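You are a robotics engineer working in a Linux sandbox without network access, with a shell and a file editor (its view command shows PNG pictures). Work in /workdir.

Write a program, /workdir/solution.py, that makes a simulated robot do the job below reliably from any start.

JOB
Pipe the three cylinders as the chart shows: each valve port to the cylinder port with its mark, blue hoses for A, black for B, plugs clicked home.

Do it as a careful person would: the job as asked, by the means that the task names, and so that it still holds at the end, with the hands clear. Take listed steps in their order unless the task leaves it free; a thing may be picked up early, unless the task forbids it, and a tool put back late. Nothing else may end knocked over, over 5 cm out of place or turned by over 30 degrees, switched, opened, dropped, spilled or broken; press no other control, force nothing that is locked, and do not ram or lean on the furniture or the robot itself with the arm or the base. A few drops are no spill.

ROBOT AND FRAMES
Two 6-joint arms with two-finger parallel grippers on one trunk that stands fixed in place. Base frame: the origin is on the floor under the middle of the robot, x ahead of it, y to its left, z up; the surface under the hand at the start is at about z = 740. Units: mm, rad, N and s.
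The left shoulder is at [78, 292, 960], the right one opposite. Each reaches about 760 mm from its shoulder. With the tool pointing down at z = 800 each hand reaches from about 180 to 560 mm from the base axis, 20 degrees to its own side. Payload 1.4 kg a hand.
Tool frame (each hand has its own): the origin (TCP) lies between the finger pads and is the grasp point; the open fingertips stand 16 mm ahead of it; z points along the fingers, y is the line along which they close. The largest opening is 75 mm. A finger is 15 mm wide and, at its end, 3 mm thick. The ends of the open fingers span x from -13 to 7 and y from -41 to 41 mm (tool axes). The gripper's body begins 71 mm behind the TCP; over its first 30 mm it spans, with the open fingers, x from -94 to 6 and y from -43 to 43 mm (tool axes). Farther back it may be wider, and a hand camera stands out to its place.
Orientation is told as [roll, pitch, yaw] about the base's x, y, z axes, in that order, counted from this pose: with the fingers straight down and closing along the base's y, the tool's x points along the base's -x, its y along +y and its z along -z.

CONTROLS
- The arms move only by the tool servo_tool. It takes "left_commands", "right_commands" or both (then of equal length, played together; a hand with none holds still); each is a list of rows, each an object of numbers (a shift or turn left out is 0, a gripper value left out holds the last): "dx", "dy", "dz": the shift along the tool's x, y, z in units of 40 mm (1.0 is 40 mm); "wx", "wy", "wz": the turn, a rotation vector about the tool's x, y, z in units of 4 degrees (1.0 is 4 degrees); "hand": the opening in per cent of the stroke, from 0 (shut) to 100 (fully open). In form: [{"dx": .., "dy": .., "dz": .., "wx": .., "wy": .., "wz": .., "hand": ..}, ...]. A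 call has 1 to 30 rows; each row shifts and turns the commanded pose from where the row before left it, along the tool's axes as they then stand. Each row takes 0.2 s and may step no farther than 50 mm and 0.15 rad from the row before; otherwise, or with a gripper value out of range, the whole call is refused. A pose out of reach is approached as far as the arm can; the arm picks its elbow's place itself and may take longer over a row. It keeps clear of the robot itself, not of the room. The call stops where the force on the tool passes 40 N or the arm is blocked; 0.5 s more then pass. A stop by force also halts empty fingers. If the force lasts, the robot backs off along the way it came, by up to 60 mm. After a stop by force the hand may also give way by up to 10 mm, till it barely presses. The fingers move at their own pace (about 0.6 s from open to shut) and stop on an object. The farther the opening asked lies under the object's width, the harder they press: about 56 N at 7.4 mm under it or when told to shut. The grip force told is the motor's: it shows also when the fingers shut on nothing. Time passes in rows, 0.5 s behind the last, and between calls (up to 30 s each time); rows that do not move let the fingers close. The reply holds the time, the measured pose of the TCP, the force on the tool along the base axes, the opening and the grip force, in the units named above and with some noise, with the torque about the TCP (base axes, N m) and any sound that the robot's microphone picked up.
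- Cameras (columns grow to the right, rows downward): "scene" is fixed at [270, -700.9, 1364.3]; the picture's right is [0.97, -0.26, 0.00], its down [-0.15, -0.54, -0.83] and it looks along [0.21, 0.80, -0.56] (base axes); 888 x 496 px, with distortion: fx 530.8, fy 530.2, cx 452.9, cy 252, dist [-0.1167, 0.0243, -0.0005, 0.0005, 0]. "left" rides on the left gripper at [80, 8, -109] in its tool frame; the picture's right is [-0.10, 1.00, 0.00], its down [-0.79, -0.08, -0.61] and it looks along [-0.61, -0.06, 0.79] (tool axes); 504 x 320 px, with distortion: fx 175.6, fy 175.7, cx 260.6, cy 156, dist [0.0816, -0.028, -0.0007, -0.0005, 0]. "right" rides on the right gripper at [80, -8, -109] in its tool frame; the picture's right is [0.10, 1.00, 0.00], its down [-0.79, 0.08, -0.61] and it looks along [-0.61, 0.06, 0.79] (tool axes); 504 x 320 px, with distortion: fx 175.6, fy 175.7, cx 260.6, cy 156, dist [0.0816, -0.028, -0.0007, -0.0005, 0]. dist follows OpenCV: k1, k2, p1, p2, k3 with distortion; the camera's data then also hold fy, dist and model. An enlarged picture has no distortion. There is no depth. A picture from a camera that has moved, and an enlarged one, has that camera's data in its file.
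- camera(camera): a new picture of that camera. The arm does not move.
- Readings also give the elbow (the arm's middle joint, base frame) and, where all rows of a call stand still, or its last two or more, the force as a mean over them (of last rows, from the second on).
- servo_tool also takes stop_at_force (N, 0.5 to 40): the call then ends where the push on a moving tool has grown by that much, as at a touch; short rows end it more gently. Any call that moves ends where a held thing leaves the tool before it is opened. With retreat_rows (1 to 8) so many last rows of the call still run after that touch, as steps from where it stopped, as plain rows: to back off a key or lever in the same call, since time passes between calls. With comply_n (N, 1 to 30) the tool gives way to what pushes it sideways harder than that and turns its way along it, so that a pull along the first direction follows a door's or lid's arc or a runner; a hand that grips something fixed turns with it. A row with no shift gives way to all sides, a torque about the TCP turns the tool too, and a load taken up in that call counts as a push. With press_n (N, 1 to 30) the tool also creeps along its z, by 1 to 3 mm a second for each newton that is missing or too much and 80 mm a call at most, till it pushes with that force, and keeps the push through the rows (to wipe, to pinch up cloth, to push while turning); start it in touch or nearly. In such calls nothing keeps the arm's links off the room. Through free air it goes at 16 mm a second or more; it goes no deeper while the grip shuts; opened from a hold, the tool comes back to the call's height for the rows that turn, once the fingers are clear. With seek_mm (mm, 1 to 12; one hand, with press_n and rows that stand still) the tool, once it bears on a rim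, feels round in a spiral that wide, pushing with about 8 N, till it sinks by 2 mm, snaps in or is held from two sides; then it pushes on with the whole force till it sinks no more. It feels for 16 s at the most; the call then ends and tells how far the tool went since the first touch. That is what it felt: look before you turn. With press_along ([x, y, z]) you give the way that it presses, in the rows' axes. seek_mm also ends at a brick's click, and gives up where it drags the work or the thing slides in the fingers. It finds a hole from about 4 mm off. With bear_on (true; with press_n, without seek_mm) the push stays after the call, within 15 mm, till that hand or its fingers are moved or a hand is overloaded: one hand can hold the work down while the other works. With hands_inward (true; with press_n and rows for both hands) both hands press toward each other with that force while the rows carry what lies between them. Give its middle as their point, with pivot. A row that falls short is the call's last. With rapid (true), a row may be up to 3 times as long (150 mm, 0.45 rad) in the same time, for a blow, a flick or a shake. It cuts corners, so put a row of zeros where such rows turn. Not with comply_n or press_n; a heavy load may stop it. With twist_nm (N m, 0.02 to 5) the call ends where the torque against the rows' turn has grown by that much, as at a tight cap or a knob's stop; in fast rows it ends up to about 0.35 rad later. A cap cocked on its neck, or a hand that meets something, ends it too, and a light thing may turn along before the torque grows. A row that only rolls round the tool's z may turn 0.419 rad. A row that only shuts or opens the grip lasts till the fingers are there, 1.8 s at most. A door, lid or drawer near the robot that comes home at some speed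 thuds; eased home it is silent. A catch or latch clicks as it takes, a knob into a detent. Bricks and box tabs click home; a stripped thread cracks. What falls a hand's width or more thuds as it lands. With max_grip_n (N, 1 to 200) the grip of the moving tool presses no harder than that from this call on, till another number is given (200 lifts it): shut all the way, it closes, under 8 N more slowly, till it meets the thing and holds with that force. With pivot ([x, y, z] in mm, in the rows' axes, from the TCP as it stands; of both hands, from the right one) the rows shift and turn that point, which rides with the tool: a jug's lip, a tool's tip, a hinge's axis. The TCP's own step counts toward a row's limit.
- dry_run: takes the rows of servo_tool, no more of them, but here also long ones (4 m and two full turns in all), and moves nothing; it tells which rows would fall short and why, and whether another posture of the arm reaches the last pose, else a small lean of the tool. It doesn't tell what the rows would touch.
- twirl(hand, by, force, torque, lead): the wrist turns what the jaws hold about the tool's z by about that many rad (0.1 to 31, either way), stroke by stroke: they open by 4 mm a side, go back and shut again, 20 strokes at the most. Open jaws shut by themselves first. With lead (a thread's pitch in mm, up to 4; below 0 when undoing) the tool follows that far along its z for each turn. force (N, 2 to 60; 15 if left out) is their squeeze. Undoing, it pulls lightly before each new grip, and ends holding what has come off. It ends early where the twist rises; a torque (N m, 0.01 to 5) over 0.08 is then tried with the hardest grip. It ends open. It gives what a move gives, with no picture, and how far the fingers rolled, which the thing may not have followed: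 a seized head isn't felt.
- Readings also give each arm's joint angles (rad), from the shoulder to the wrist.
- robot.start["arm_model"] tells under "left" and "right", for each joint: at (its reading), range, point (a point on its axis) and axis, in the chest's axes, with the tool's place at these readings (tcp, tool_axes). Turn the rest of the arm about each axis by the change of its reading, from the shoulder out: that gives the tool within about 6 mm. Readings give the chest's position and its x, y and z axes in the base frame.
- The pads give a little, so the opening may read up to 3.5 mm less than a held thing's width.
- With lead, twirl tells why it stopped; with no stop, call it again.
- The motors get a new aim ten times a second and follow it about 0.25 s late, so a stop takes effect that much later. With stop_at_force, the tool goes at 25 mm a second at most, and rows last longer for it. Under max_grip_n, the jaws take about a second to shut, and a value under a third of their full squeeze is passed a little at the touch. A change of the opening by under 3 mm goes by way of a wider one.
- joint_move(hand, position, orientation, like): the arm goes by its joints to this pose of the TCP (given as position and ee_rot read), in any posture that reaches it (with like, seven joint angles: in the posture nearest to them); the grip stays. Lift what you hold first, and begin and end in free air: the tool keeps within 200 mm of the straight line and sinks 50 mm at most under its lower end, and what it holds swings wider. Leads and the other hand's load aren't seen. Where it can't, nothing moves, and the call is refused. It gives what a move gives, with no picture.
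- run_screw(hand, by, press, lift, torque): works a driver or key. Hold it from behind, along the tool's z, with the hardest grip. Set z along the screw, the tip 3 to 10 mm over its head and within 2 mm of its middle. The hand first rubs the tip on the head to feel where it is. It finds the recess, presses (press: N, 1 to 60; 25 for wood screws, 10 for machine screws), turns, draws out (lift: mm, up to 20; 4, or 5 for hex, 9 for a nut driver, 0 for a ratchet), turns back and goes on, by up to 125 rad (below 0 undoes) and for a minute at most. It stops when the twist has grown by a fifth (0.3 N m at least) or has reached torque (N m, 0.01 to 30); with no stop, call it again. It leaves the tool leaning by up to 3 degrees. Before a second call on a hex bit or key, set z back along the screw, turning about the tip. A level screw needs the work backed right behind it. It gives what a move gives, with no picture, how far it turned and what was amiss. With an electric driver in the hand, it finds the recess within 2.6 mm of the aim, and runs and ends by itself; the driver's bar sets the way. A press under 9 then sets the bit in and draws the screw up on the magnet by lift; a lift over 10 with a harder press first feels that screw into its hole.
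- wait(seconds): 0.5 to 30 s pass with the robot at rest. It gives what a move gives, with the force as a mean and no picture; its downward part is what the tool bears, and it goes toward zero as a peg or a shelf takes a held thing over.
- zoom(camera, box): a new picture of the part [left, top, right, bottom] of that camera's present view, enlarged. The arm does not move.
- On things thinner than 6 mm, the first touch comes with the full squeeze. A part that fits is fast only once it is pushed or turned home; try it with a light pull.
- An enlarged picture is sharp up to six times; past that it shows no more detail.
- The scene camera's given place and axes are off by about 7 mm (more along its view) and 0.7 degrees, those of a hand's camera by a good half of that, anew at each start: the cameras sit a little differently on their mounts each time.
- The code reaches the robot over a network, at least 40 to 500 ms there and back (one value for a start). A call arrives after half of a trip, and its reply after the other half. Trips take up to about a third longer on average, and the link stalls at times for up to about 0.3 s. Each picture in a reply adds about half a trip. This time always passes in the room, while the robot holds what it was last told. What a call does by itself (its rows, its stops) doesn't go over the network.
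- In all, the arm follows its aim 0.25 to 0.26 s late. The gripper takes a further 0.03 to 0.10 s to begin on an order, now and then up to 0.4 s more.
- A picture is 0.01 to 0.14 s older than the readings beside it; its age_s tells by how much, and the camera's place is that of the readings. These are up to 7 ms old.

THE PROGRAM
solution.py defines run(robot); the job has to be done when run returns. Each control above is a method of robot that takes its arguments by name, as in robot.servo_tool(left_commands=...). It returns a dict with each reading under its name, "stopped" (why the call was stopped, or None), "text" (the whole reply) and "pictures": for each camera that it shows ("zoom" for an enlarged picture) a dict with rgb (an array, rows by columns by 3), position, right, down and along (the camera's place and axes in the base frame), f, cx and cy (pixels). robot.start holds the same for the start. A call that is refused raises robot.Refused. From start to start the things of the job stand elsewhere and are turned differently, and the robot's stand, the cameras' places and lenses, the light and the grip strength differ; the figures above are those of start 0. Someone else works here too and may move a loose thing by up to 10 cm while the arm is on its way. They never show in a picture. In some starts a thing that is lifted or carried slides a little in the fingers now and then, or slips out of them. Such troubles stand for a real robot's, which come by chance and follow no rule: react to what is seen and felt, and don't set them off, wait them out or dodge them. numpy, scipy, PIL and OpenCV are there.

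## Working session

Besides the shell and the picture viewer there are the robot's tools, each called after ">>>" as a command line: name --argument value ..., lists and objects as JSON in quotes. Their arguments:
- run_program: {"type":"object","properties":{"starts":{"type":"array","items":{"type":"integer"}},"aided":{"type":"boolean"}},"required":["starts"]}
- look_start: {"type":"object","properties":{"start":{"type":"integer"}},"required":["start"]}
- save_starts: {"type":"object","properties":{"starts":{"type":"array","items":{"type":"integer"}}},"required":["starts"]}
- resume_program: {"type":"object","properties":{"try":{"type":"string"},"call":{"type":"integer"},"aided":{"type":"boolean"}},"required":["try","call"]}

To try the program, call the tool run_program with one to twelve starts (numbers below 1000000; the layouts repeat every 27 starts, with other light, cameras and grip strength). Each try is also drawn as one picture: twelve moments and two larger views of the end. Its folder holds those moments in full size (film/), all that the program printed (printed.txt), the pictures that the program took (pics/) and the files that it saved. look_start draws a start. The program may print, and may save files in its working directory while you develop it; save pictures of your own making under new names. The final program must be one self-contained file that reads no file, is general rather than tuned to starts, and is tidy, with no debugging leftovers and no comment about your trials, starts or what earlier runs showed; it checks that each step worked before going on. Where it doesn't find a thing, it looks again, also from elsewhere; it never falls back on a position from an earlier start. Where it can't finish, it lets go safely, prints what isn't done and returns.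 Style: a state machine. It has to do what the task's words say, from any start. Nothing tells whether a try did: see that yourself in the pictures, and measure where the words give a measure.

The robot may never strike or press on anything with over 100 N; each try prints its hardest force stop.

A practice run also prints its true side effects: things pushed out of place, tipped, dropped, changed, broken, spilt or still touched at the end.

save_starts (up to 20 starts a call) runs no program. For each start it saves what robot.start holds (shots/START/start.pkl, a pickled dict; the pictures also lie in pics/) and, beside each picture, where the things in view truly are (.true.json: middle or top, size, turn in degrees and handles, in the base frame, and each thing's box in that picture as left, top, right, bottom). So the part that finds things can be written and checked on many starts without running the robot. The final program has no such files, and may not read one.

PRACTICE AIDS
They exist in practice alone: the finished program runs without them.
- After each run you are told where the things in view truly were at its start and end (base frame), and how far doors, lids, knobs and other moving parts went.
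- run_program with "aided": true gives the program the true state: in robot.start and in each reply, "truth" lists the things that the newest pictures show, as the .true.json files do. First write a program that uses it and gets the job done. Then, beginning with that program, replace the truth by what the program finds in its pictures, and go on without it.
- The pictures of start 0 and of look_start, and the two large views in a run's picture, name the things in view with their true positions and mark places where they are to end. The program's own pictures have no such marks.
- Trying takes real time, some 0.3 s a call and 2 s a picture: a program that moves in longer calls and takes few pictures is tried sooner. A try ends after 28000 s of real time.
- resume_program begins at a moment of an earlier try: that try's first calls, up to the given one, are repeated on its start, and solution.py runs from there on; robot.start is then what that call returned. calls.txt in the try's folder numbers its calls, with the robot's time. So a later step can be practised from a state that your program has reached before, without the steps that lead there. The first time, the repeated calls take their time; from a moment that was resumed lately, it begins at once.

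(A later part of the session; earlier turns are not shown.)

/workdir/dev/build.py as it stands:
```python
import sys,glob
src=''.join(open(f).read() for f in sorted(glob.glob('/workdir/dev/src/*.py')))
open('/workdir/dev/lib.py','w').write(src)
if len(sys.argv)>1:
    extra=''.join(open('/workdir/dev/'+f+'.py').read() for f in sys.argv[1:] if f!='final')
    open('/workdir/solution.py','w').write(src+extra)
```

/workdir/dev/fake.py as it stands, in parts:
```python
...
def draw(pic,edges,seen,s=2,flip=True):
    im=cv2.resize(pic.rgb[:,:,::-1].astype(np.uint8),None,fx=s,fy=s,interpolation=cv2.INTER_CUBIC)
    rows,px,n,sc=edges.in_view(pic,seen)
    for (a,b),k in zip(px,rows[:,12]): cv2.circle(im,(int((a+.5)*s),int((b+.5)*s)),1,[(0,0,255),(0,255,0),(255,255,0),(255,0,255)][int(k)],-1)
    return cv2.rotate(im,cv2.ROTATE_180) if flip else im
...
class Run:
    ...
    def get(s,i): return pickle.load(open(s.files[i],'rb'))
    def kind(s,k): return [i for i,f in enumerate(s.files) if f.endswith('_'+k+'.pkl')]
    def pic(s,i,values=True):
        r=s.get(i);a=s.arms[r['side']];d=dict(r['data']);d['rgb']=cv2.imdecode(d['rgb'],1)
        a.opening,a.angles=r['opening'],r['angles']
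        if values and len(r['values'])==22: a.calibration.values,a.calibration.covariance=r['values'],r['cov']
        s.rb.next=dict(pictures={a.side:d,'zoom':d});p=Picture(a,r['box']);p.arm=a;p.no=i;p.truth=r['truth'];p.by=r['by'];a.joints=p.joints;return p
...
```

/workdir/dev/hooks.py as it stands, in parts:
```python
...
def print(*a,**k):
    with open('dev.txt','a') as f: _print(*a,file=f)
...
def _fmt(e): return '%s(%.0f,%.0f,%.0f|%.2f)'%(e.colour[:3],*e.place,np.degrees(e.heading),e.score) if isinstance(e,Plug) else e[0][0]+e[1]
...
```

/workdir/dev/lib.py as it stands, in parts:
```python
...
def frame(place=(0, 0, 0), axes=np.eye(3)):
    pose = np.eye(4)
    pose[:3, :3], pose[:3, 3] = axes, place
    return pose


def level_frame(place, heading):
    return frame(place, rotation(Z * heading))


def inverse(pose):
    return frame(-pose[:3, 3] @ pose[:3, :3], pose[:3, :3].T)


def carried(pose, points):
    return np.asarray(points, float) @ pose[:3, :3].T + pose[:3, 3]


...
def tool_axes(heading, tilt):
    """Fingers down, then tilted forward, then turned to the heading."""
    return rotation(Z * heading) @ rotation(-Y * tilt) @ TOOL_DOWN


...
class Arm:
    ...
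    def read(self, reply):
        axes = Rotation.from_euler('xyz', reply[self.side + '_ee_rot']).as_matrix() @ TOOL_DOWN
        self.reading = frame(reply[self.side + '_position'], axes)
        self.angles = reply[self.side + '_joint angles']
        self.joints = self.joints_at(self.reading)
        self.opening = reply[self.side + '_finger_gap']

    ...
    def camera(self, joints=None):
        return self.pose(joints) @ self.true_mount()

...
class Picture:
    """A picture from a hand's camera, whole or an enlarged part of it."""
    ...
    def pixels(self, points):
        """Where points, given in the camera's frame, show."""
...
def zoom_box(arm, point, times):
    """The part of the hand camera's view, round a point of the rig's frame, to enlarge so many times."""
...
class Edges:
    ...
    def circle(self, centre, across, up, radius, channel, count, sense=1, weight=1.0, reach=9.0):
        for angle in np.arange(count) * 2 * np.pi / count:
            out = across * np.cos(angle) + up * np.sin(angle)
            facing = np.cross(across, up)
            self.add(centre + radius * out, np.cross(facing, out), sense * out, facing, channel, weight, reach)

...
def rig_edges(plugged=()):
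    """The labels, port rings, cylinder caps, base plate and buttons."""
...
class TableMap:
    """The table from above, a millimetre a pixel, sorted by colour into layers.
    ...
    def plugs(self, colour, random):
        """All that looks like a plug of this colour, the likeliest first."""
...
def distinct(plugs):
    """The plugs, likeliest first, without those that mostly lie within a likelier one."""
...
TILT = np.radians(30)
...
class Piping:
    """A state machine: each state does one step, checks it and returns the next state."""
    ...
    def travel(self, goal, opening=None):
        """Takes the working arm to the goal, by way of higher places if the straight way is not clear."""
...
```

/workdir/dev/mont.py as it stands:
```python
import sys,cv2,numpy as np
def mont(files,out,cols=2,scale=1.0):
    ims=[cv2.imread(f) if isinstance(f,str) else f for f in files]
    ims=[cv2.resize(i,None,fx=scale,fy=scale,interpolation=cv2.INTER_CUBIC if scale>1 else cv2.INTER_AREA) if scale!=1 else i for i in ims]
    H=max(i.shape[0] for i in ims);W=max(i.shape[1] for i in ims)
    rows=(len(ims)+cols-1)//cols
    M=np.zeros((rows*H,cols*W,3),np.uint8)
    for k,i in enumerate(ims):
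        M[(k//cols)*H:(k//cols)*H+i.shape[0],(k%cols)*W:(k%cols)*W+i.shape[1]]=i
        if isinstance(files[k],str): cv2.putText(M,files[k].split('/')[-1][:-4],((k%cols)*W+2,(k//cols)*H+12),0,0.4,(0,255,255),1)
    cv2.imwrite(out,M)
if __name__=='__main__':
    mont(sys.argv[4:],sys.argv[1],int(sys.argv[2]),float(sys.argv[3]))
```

View /workdir/v/a.png

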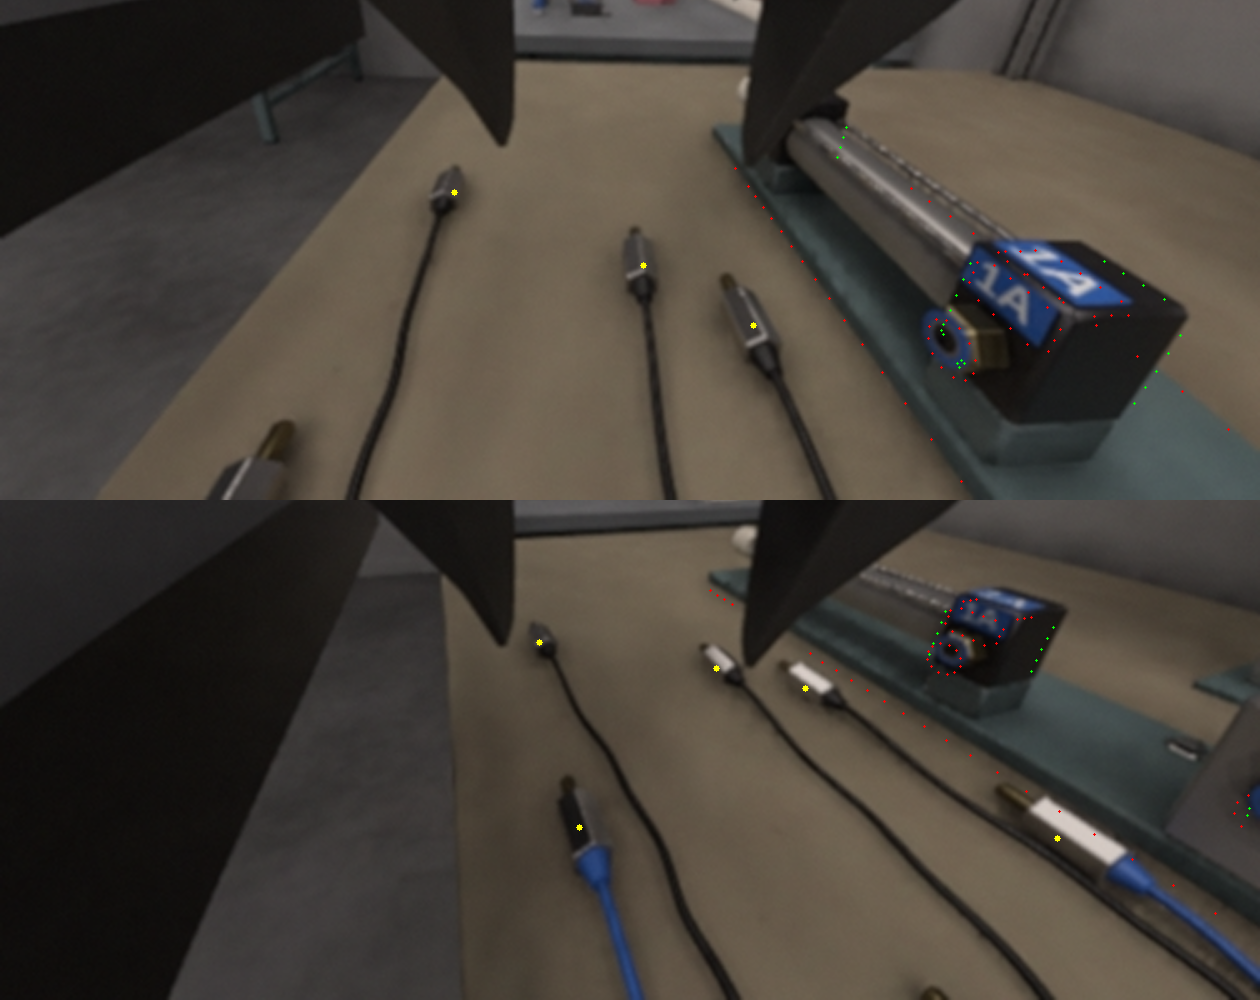

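```bash
cd /workdir/dev; cat > r2.py <<'E'

def survey(s):
    arm=s.arms[1]
    for x,y,z,h,o in((-172,-275,105,-95,27),(-172,-275,105,-95,75),(-172,-230,105,-95,27),(-172,-180,105,-95,27),(-172,-275,105,-95,27),(-172,-275,50,-95,27)):
        if o==27 and y==-275 and z==105: s.travel(frame((-225,20,275),tool_axes(.1,.12)),75)
        pose=frame((x,y,z),tool_axes(np.radians(h),TILT));s.travel(pose,o)
        for k in range(2):
            p=Picture(arm);q=Picture(arm,zoom_box(arm,[-171,-275,7.5],2.8))
            M=TableMap([(q,arm.camera(q.joints))],(-240,-345),(-100,-205));print(x,y,z,o,arm.pose(q.joints)[:3,3],np.degrees(q.joints),[_fmt(a) for a in distinct(M.plugs('blue',s.random))[:2]])
            arm.read(s.robot.wait(seconds=2))
    return None
Piping.survey=survey
E
python3 build.py hooks r2
```

```text
(no output)
```

>>> run_program --starts '[0]' --aided true

```text
start 0: the program ran to its end; ended at 207 s after 153 calls; force stops 0; side effects: none; picture: runs/019_start0/film.png
truly, at the start (base frame, mm): blue air hose middle [307.0, 34.0, 743.0]; blue hose plug middle [314.0, 262.0, 748.0], turned -2.0 degrees; blue hose plug middle [299.0, -195.0, 748.0], turned 178.0 degrees; black air hose middle [342.0, 159.0, 743.0]; black hose plug middle [354.0, 387.0, 748.0], turned 0.0 degrees; black hose plug middle [287.0, -59.0, 748.0], turned 155.0 degrees; blue air hose middle [361.0, 1.0, 743.0]; blue hose plug middle [374.0, 230.0, 748.0], turned -4.0 degrees; blue hose plug middle [345.0, -227.0, 748.0], turned 176.0 degrees; black air hose middle [420.0, 103.0, 743.0]; black hose plug middle [434.0, 331.0, 748.0], turned -4.0 degrees; black hose plug middle [406.0, -125.0, 748.0], turned 176.0 degrees; blue air hose middle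 [430.0, -23.0, 743.0]; blue hose plug middle [443.0, 205.0, 748.0], turned -3.0 degrees; blue hose plug middle [417.0, -251.0, 748.0], turned 177.0 degrees; black air hose middle [470.0, 67.0, 743.0]
truly, at the end (base frame, mm): blue air hose middle [307.0, 39.0, 743.0]; blue hose plug middle [298.0, -189.0, 748.0], turned 178.0 degrees; black air hose middle [342.0, 159.0, 743.0]; black hose plug middle [354.0, 387.0, 748.0], turned 0.0 degrees; black hose plug middle [287.0, -59.0, 748.0], turned 155.0 degrees; blue air hose middle [361.0, 1.0, 743.0]; blue hose plug middle [374.0, 230.0, 748.0], turned -4.0 degrees; blue hose plug middle [345.0, -227.0, 748.0], turned 176.0 degrees; black air hose middle [420.0, 103.0, 743.0]; black hose plug middle [434.0, 331.0, 748.0], turned -4.0 degrees; black hose plug middle [406.0, -125.0, 748.0], turned 176.0 degrees; blue air hose middle [430.0, -23.0, 743.0]; blue hose plug middle [443.0, 205.0, 748.0], turned -3.0 degrees; blue hose plug middle [417.0, -251.0, 748.0], turned 177.0 degrees; black air hose middle [470.0, 67.0, 743.0]; black hose plug middle [469.0, 295.0, 748.0], turned 0.0 degrees
0 plugged
```

```bash
cd /workdir/runs; grep -v loc 019_start0/dev.txt | cut -c1-200; cd ../dev; python3 - <<'E'
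from fake import *
R=Run('019_start0');ims=[];G=level_frame((516,50,740),0)
I=[i for i in R.kind('pic') if R.get(i)['by']=='survey' and R.get(i)['box'] is None]
for i in (I[0],I[6]):
    p=R.pic(i);c=p.arm.camera();im=draw(p,rig_edges(),inverse(c),2.5,False)
    for t in p.truth:
        u=(p.pixels(carried(inverse(c)@inverse(G),t['centre']))+.5)*2.5
        if abs(u).max()<2000 and 'plug' in t['name']: cv2.circle(im,(int(u[0]),int(u[1])),3,(0,255,255),-1)
    ims.append(cv2.rotate(im,cv2.ROTATE_180)[300:])
mont(ims,'/workdir/v/a.png',1,1)
E
```

```text
-172 -275 105 27 [-172.7 -272.7  103.3] [ 60.3  71.9  23.6  56.2  73.3 -32. ] ['blu(-220,-263,-91|0.91)', 'blu(-172,-300,-94|0.87)']
-172 -275 105 27 [-172.1 -274.9  108.4] [ 60.4  71.6  23.3  56.   73.3 -32. ] ['blu(-220,-255,-91|0.93)', 'blu(-174,-290,-94|0.93)']
-172 -275 105 75 [-171.8 -274.   107.4] [ 60.4  72.2  22.3  56.7  73.6 -31.5] ['blu(-220,-255,-91|0.92)', 'blu(-173,-290,-94|0.92)']
-172 -275 105 75 [-171.9 -274.   107.2] [ 60.4  72.2  22.2  56.8  73.6 -31.5] ['blu(-220,-256,-92|0.93)', 'blu(-173,-290,-94|0.93)']
-172 -230 105 27 [-171.9 -230.   100. ] [ 57.9  55.4  56.1  41.1  72.5 -34.1] ['blu(-221,-249,-92|0.92)', 'blu(-173,-282,-94|0.86)']
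-172 -230 105 27 [-172.7 -228.3   97.9] [ 57.9  55.4  56.7  41.   72.5 -34.1] ['blu(-220,-253,-91|0.91)', 'blu(-173,-288,-94|0.84)']
-172 -180 105 27 [-173.2 -178.8  101.6] [ 54.8  44.1  76.3  33.1  71.3 -37.1] ['blu(-220,-256,-91|0.88)', 'blu(-172,-289,-93|0.75)']
-172 -180 105 27 [-173.1 -178.5  101.6] [ 54.8  44.   76.4  33.1  71.3 -37.1] ['blu(-220,-256,-91|0.88)', 'blu(-173,-290,-94|0.72)']
-172 -275 105 27 [-173.5 -272.7   98.9] [ 60.4  73.5  21.4  57.4  73.4 -31.4] ['blu(-221,-260,-92|0.92)', 'blu(-173,-294,-94|0.90)']
-172 -275 105 27 [-173.6 -273.2   99.8] [ 60.4  73.1  21.9  57.   73.4 -31.4] ['blu(-220,-257,-91|0.92)', 'blu(-173,-292,-94|0.90)']
survey: the left arm was stopped on its way
recover call 74 pic 53
recover: a place is out of the left arm's reach
recover call 76 pic 53
recover: a place is out of the left arm's reach
recover call 78 pic 53
recover: a place is out of the left arm's reach
recover call 80 pic 53
recover: a place is out of the left arm's reach
recover call 82 pic 53
recover: a place is out of the left arm's reach
recover call 84 pic 53
recover: a place is out of the left arm's reach
recover call 86 pic 53
recover: a place is out of the left arm's reach
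recover call 88 pic 53
recover: a place is out of the left arm's reach
recover call 90 pic 53
recover: a place is out of the left arm's reach
recover call 92 pic 53
recover: a place is out of the left arm's reach
recover call 94 pic 53
recover: a place is out of the left arm's reach
recover call 96 pic 53
recover: a place is out of the left arm's reach
recover call 98 pic 53
recover: a place is out of the left arm's reach
recover call 100 pic 53
recover: a place is out of the left arm's reach
recover call 102 pic 53
recover: a place is out of the left arm's reach
recover call 104 pic 53
recover: a place is out of the left arm's reach
recover call 106 pic 53
recover: a place is out of the left arm's reach
recover call 108 pic 53
recover: a place is out of the left arm's reach
recover call 110 pic 53
recover: a place is out of the left arm's reach
recover call 112 pic 53
recover: a place is out of the left arm's reach
recover call 114 pic 53
recover: a place is out of the left arm's reach
recover call 116 pic 53
recover: a place is out of the left arm's reach
recover call 118 pic 53
recover: a place is out of the left arm's reach
recover call 120 pic 53
recover: a place is out of the left arm's reach
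recover call 122 pic 53
recover: a place is out of the left arm's reach
recover call 124 pic 53
recover: a place is out of the left arm's reach
recover call 126 pic 53
recover: a place is out of the left arm's reach
recover call 128 pic 53
recover: a place is out of the left arm's reach
recover call 130 pic 53
recover: a place is out of the left arm's reach
recover call 132 pic 53
recover: a place is out of the left arm's reach
recover call 134 pic 53
recover: a place is out of the left arm's reach
recover call 136 pic 53
recover: a place is out of the left arm's reach
recover call 138 pic 53
recover: a place is out of the left arm's reach
recover call 140 pic 53
recover: a place is out of the left arm's reach
recover call 142 pic 53
recover: a place is out of the left arm's reach
recover call 144 pic 53
recover: a place is out of the left arm's reach
recover call 146 pic 53
recover: a place is out of the left arm's reach
recover call 148 pic 53
recover: a place is out of the left arm's reach
recover call 150 pic 53
recover: a place is out of the left arm's reach
Not done: no plug is home in valve 1A, valve 1B, valve 2A, valve 2B, valve 3A, valve 3B, cylinder 1A, cylinder 1B, cylinder 2A, cylinder 2B, cylinder 3A, cylinder 3B
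END calls 153 real 207
```

```bash
cd /workdir/dev; wc -l src/*.py *.py; cat src/a_geom.py src/b_arm.py
```

```text
    81 src/a_geom.py
   221 src/b_arm.py
   185 src/c_see.py
   139 src/d_rig.py
   228 src/e_table.py
   205 src/f_plan.py
   305 src/g_job.py
    88 ba.py
   126 ba2.py
    35 ba3.py
    32 base0.py
   106 base1.py
     6 build.py
    35 fake.py
    78 hooks.py
    54 kin.py
  1364 lib.py
     6 lim.py
     9 lv.py
    13 mont.py
   109 pre_ins.py
    26 r1.py
    12 r2.py
    19 t1.py
    22 t10.py
     7 t11.py
    16 t12.py
    31 t13.py
    31 t14.py
    11 t15.py
    19 t16.py
    24 t17.py
    10 t18.py
    16 t19.py
    58 t2.py
    15 t20.py
    11 t3.py
    17 t4.py
    27 t5.py
    13 t6.py
    12 t7.py
    13 t8.py
    14 t9.py
  3849 total
"""Pipes three cylinders to a valve block with six push-in hoses.

Places are given in the rig's frame: its origin lies on the table under the middle of the
valve block's face, x runs into the ports, y to the left and z up. Lengths are in mm.
"""
from dataclasses import dataclass, replace
from functools import lru_cache

import cv2
import numpy as np
from scipy.ndimage import map_coordinates
from scipy.spatial.transform import Rotation

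X, Y, Z = np.eye(3)
TOOL_DOWN = np.diag([-1.0, 1.0, -1.0])


# ---------------------------------------------------------------- geometry

def rotation(vector):
    return cv2.Rodrigues(np.asarray(vector, float))[0]


def rotation_vector(matrix):
    return cv2.Rodrigues(np.ascontiguousarray(matrix))[0].ravel()


def frame(place=(0, 0, 0), axes=np.eye(3)):
    pose = np.eye(4)
    pose[:3, :3], pose[:3, 3] = axes, place
    return pose


def level_frame(place, heading):
    return frame(place, rotation(Z * heading))


def inverse(pose):
    return frame(-pose[:3, 3] @ pose[:3, :3], pose[:3, :3].T)


def carried(pose, points):
    return np.asarray(points, float) @ pose[:3, :3].T + pose[:3, 3]


def shifted(pose, shift):
    return frame(pose[:3, 3] + shift, pose[:3, :3])


def twist_frame(twist, centre):
    """The motion that turns by twist[3:] about centre and shifts by twist[:3]."""
    turn = rotation(twist[3:])
    return frame(centre - turn @ centre + twist[:3], turn)


def twist_between(start, end):
    return np.r_[end[:3, 3] - start[:3, 3], rotation_vector(end[:3, :3] @ start[:3, :3].T)]


def spread(shift, degrees):
    """The covariance of a twist with these standard deviations."""
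    return np.diag(np.r_[np.ones(3) * shift, np.ones(3) * np.radians(degrees)] ** 2)


def unit(vectors):
    return vectors / (np.linalg.norm(vectors, axis=-1, keepdims=True) + 1e-12)


def wrapped(angle):
    return (angle + np.pi) % (2 * np.pi) - np.pi


def tool_axes(heading, tilt):
    """Fingers down, then tilted forward, then turned to the heading."""
    return rotation(Z * heading) @ rotation(-Y * tilt) @ TOOL_DOWN


class Trouble(Exception):
    """A step that cannot be carried out as things stand."""


# ---------------------------------------------------------------- arms

JOINTS = [0, 1, 3, 4, 5, 6]
STIFFNESS = np.array([80.0, 80.0, 80.0, 10.0, 10.0, 10.0])
FRICTION_LAG = np.radians([0.4, 1.1, 1.0, 1.0, 0.6, 0.8])
READY_POSTURE = np.array([0.0, 0.6, 1.6, 0.5, np.pi / 2, 0.0])
JOINT_MARGIN = np.array([0.1, 0.1, 0.25, 0.1, 0.15, 0.07])
STROKE = 75.0
OFFSETS, SAG, MOUNT = slice(4, 10), slice(10, 16), slice(16, 22)


class Chain:
    """An arm's kinematics in the base frame, as its readings tell them."""

    def __init__(self, model, chest):
        self.zero = np.array(model['at'])[JOINTS]
        self.low, self.high = np.array(model['range'])[JOINTS].T
        self.points = np.array(model['point'])[JOINTS] + chest
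        self.axes = unit(np.array(model['axis'])[JOINTS])
        axes = Rotation.from_matrix(np.array(model['tool_axes']).T).as_matrix()
        self.tool = frame(np.array(model['tcp']) + chest, axes)
        self.ready = self.forward(READY_POSTURE)
        self.start_levers = self.jacobian(self.zero)[1][:3]

    def forward(self, joints):
        """The tool's pose, with each joint's axis and a point on it."""
        turn, shift, axes, points = np.eye(3), np.zeros(3), [], []
        for axis, point, angle in zip(self.axes, self.points, joints - self.zero):
            axes.append(turn @ axis)
            points.append(turn @ point + shift)
            turn = turn @ rotation(axis * angle)
            shift = points[-1] - turn @ point
        return frame(shift, turn) @ self.tool, np.array(axes), np.array(points)

    def jacobian(self, joints, point=None):
        pose, axes, points = self.forward(joints)
        point = pose[:3, 3] if point is None else point
        return pose, np.vstack([np.cross(axes, point - points).T, axes.T])

    def weight_torques(self, joints):
        """Roughly the torque (N m) that the arm's weight puts on each joint."""
        pose, axes, points = self.forward(joints)
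        centres = np.array([(points[1] + points[2]) / 2, (points[2] + points[3]) / 2,
                            (points[3] + points[4]) / 2, points[4], carried(pose, [-44, 0, -100])])
        borne = np.triu(np.ones((6, 6)))[:, 1:] * [1.2, 1.0, 0.45, 0.4, 0.7]
        levers = borne @ centres - borne.sum(1)[:, None] * points
        return (np.cross(levers, -Z) * axes).sum(1) * 9.81e-3

    def seed(self, goal):
        """Joint angles that face the goal, as a start for the inverse kinematics."""
        pose, axes, points = self.ready
        wrist, ready_wrist = (carried(p, [0, 0, -170]) - points[0] for p in (goal, pose))
        swing = np.arctan2(wrist[1], wrist[0]) - np.arctan2(ready_wrist[1], ready_wrist[0])
        roll = np.arctan2(goal[1, 1], goal[0, 1]) - np.arctan2(pose[1, 1], pose[0, 1]) - swing
        joints = READY_POSTURE.copy()
        joints[0] += wrapped(swing) * np.sign(axes[0, 2])
        joints[5] += wrapped(roll) * np.sign(axes[5, 2])
        return joints

    def backward(self, goal, joints):
        """The joint angles near the given ones that reach the goal, or None."""
        scale = np.array([1, 1, 1, 200, 200, 200.0])
        for _ in range(30):
            pose, jacobian = self.jacobian(joints)
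            error, jacobian = twist_between(pose, goal) * scale, jacobian * scale[:, None]
            if np.linalg.norm(error) < 0.02:
                return joints
            step = np.linalg.solve(jacobian.T @ jacobian + 25 * np.eye(6), jacobian.T @ error)
            joints = joints + step * min(1.0, 0.4 / np.abs(step).max())
        return None

    def allows(self, joints, margin=JOINT_MARGIN):
        return joints is not None and np.all((joints > self.low + margin) & (joints < self.high - margin))


class Arm:
    """One arm: where it truly is, by the calibration, and moves that allow for its soft joints."""

    def __init__(self, robot, side):
        self.robot, self.side, self.calibration = robot, side, Calibration()
        self.sign = 1 if side == 'left' else -1
        self.chain = Chain(robot.start['arm_model'][side], np.array(robot.start['chest position']))
        self.read(robot.start)
        self.aim, self.aim_known = self.reading, False
        self.lag, self.droop = FRICTION_LAG.copy(), np.zeros(6)
        self.mount = inverse(self.reading) @ camera_pose(robot.start['pictures'][side])

    def read(self, reply):
        axes = Rotation.from_euler('xyz', reply[self.side + '_ee_rot']).as_matrix() @ TOOL_DOWN
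        self.reading = frame(reply[self.side + '_position'], axes)
        self.angles = reply[self.side + '_joint angles']
        self.joints = self.joints_at(self.reading)
        self.opening = reply[self.side + '_finger_gap']

    def joints_at(self, reading):
        told = np.array(self.angles)[JOINTS]
        joints = self.chain.backward(reading, told)
        return told if joints is None else joints

    def true_joints(self, joints):
        values = self.calibration.values
        return joints + values[OFFSETS] + values[SAG] * self.chain.weight_torques(joints)

    def rig(self):
        """The rig's pose in the frame of this arm's kinematics."""
        values = self.calibration.values
        return level_frame(values[:3] + self.chain.start_levers @ values[OFFSETS], values[3])

    def pose(self, joints=None):
        """The tool's true pose in the rig's frame."""
        joints = self.joints if joints is None else joints
        return inverse(self.rig()) @ self.chain.forward(self.true_joints(joints))[0]

    def true_mount(self):
        return twist_frame(self.calibration.values[MOUNT], np.zeros(3)) @ self.mount

    def camera(self, joints=None):
        return self.pose(joints) @ self.true_mount()

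    def solve(self, pose, near=None, margin=JOINT_MARGIN):
        """The joint readings at which the tool truly has this pose, or None if out of reach."""
        goal = self.rig() @ pose
        true = self.chain.backward(goal, self.chain.seed(goal) if near is None else near)
        if true is None:
            return None
        joints = 2 * true - self.true_joints(true)
        joints = joints + true - self.true_joints(joints)
        return joints if self.chain.allows(joints, margin) else None

    def play(self, aims, opening=None):
        """Sends the motors through these joint angles. False if the robot stopped on the way."""
        rows = []
        for joints in aims:
            pose = self.chain.forward(np.clip(joints, self.chain.low + 0.01, self.chain.high - 0.01))[0]
            shift = pose[:3, 3] - self.aim[:3, 3]
            turn = rotation_vector(self.aim[:3, :3].T @ pose[:3, :3])
            count = int(max(np.linalg.norm(shift) / 48, np.linalg.norm(turn) / 0.145)) + 1
            for k in range(count):
                axes = self.aim[:3, :3] @ rotation(turn * k / count)
                values = np.r_[shift @ axes / 40, np.degrees(turn) / 4] / count
                rows.append(dict(zip(('dx', 'dy', 'dz', 'wx', 'wy', 'wz'), values.tolist())))
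            self.aim = pose
        if opening is not None:
            rows[0]['hand'] = 100 * opening / STROKE
        for first in range(0, len(rows), 30):
            reply = self.robot.servo_tool(**{self.side + '_commands': rows[first:first + 30]})
            self.read(reply)
            if reply['stopped'] or 'out of reach' in reply['text']:
                self.aim, self.aim_known = self.reading, False
                return False
        return True

    def take_up_aim(self):
        """In free air: makes the commanded pose a known one again, as after a stop."""
        if not self.aim_known:
            aim = self.reading
            turn = Rotation.from_matrix(aim[:3, :3] @ TOOL_DOWN).as_euler('xyz')
            self.read(self.robot.joint_move(hand=self.side, position=aim[:3, 3].tolist(),
                                            orientation=turn.tolist(), like=list(self.angles)))
            self.aim, self.aim_known = aim, True

    def path(self, poses, step):
        """Joint angles along straight legs through the poses, slowing down at the end."""
        path = [self.joints]
        for goal in poses:
            first, last = path[-1], self.solve(goal, margin=0.03)
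            if last is None:
                raise Trouble(f'a place is out of the {self.side} arm\'s reach')
            start = self.pose(first)
            twist = twist_between(start, goal)
            count = int(max(np.linalg.norm(twist[:3]) / step, np.linalg.norm(twist[3:]) / 0.12,
                            np.abs(last - first).max() / 0.14)) + 1
            shares = np.arange(1, count + 1) / count
            if goal is poses[-1] and np.linalg.norm(twist[:3]) / count > 10:
                shares = np.r_[shares[:-1], 1 - 0.45 / count, 1 - 0.15 / count, 1]
            leg = [first]
            for share in shares[:-1]:
                between = twist_frame(twist * share, start[:3, 3]) @ start
                leg.append(self.solve(between, leg[-1], margin=0.03))
                if leg[-1] is None:
                    break
            if leg[-1] is None or np.abs(leg[-1] - last).max() > 0.4:
                leg = [first] + [first + (last - first) * share for share in shares[:-1]]
            path += leg[1:] + [last]

    def move(self, *poses, step=35.0, opening=None, learn=True):
        """Goes through the poses, each joint led by as much as friction holds it back."""
        path = self.path(poses, step)
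        earlier = path[np.maximum(np.arange(1, len(path)) - 2, 0)]
        steps = np.diff(path, axis=0)
        ways = np.clip((steps + 0.3 * (path[1:] - earlier)) / np.radians(0.1), -1, 1)
        aims = path[1:] + self.droop + self.lag * ways
        start = path[0] + self.droop + 0.8 * self.lag * ways[0]
        if not self.play([start, *aims, aims[-1]], opening):
            return False
        if learn and self.aim_known:
            way = ways[-1] * (np.abs(ways[-1]) == 1)
            miss = np.clip(path[-1] - self.joints, -0.01, 0.01) * np.abs(way)
            self.droop = np.clip(self.droop + 0.35 * miss, -FRICTION_LAG, FRICTION_LAG)
            self.lag = np.clip(self.lag + 0.35 * miss * way, 0.4 * FRICTION_LAG, 1.6 * FRICTION_LAG)
        return True

    def push(self, pose, direction, forces):
        """Holds the pose while it pushes along the direction with each of the forces (N) in turn."""
        joints = self.solve(pose, self.joints, margin=0.0)
        if joints is None:
            raise Trouble(f'the {self.side} arm is at a joint limit')
        jacobian = self.chain.jacobian(joints)[1]
        torques = jacobian[:3].T @ (self.rig()[:3, :3] @ direction) / 1000
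        ways = np.clip(np.linalg.solve(jacobian, np.r_[direction, 0, 0, 0]) / 5e-4, -1, 1)
        return self.play([joints + self.droop + self.lag * ways * np.sign(force) + torques * force / STIFFNESS
                          for force in forces])

    def grip(self, opening):
        """Eases the joints where they are and sets the fingers."""
        rest = self.joints + self.droop
        self.play([rest])
        self.play([rest] * 3, opening)
```

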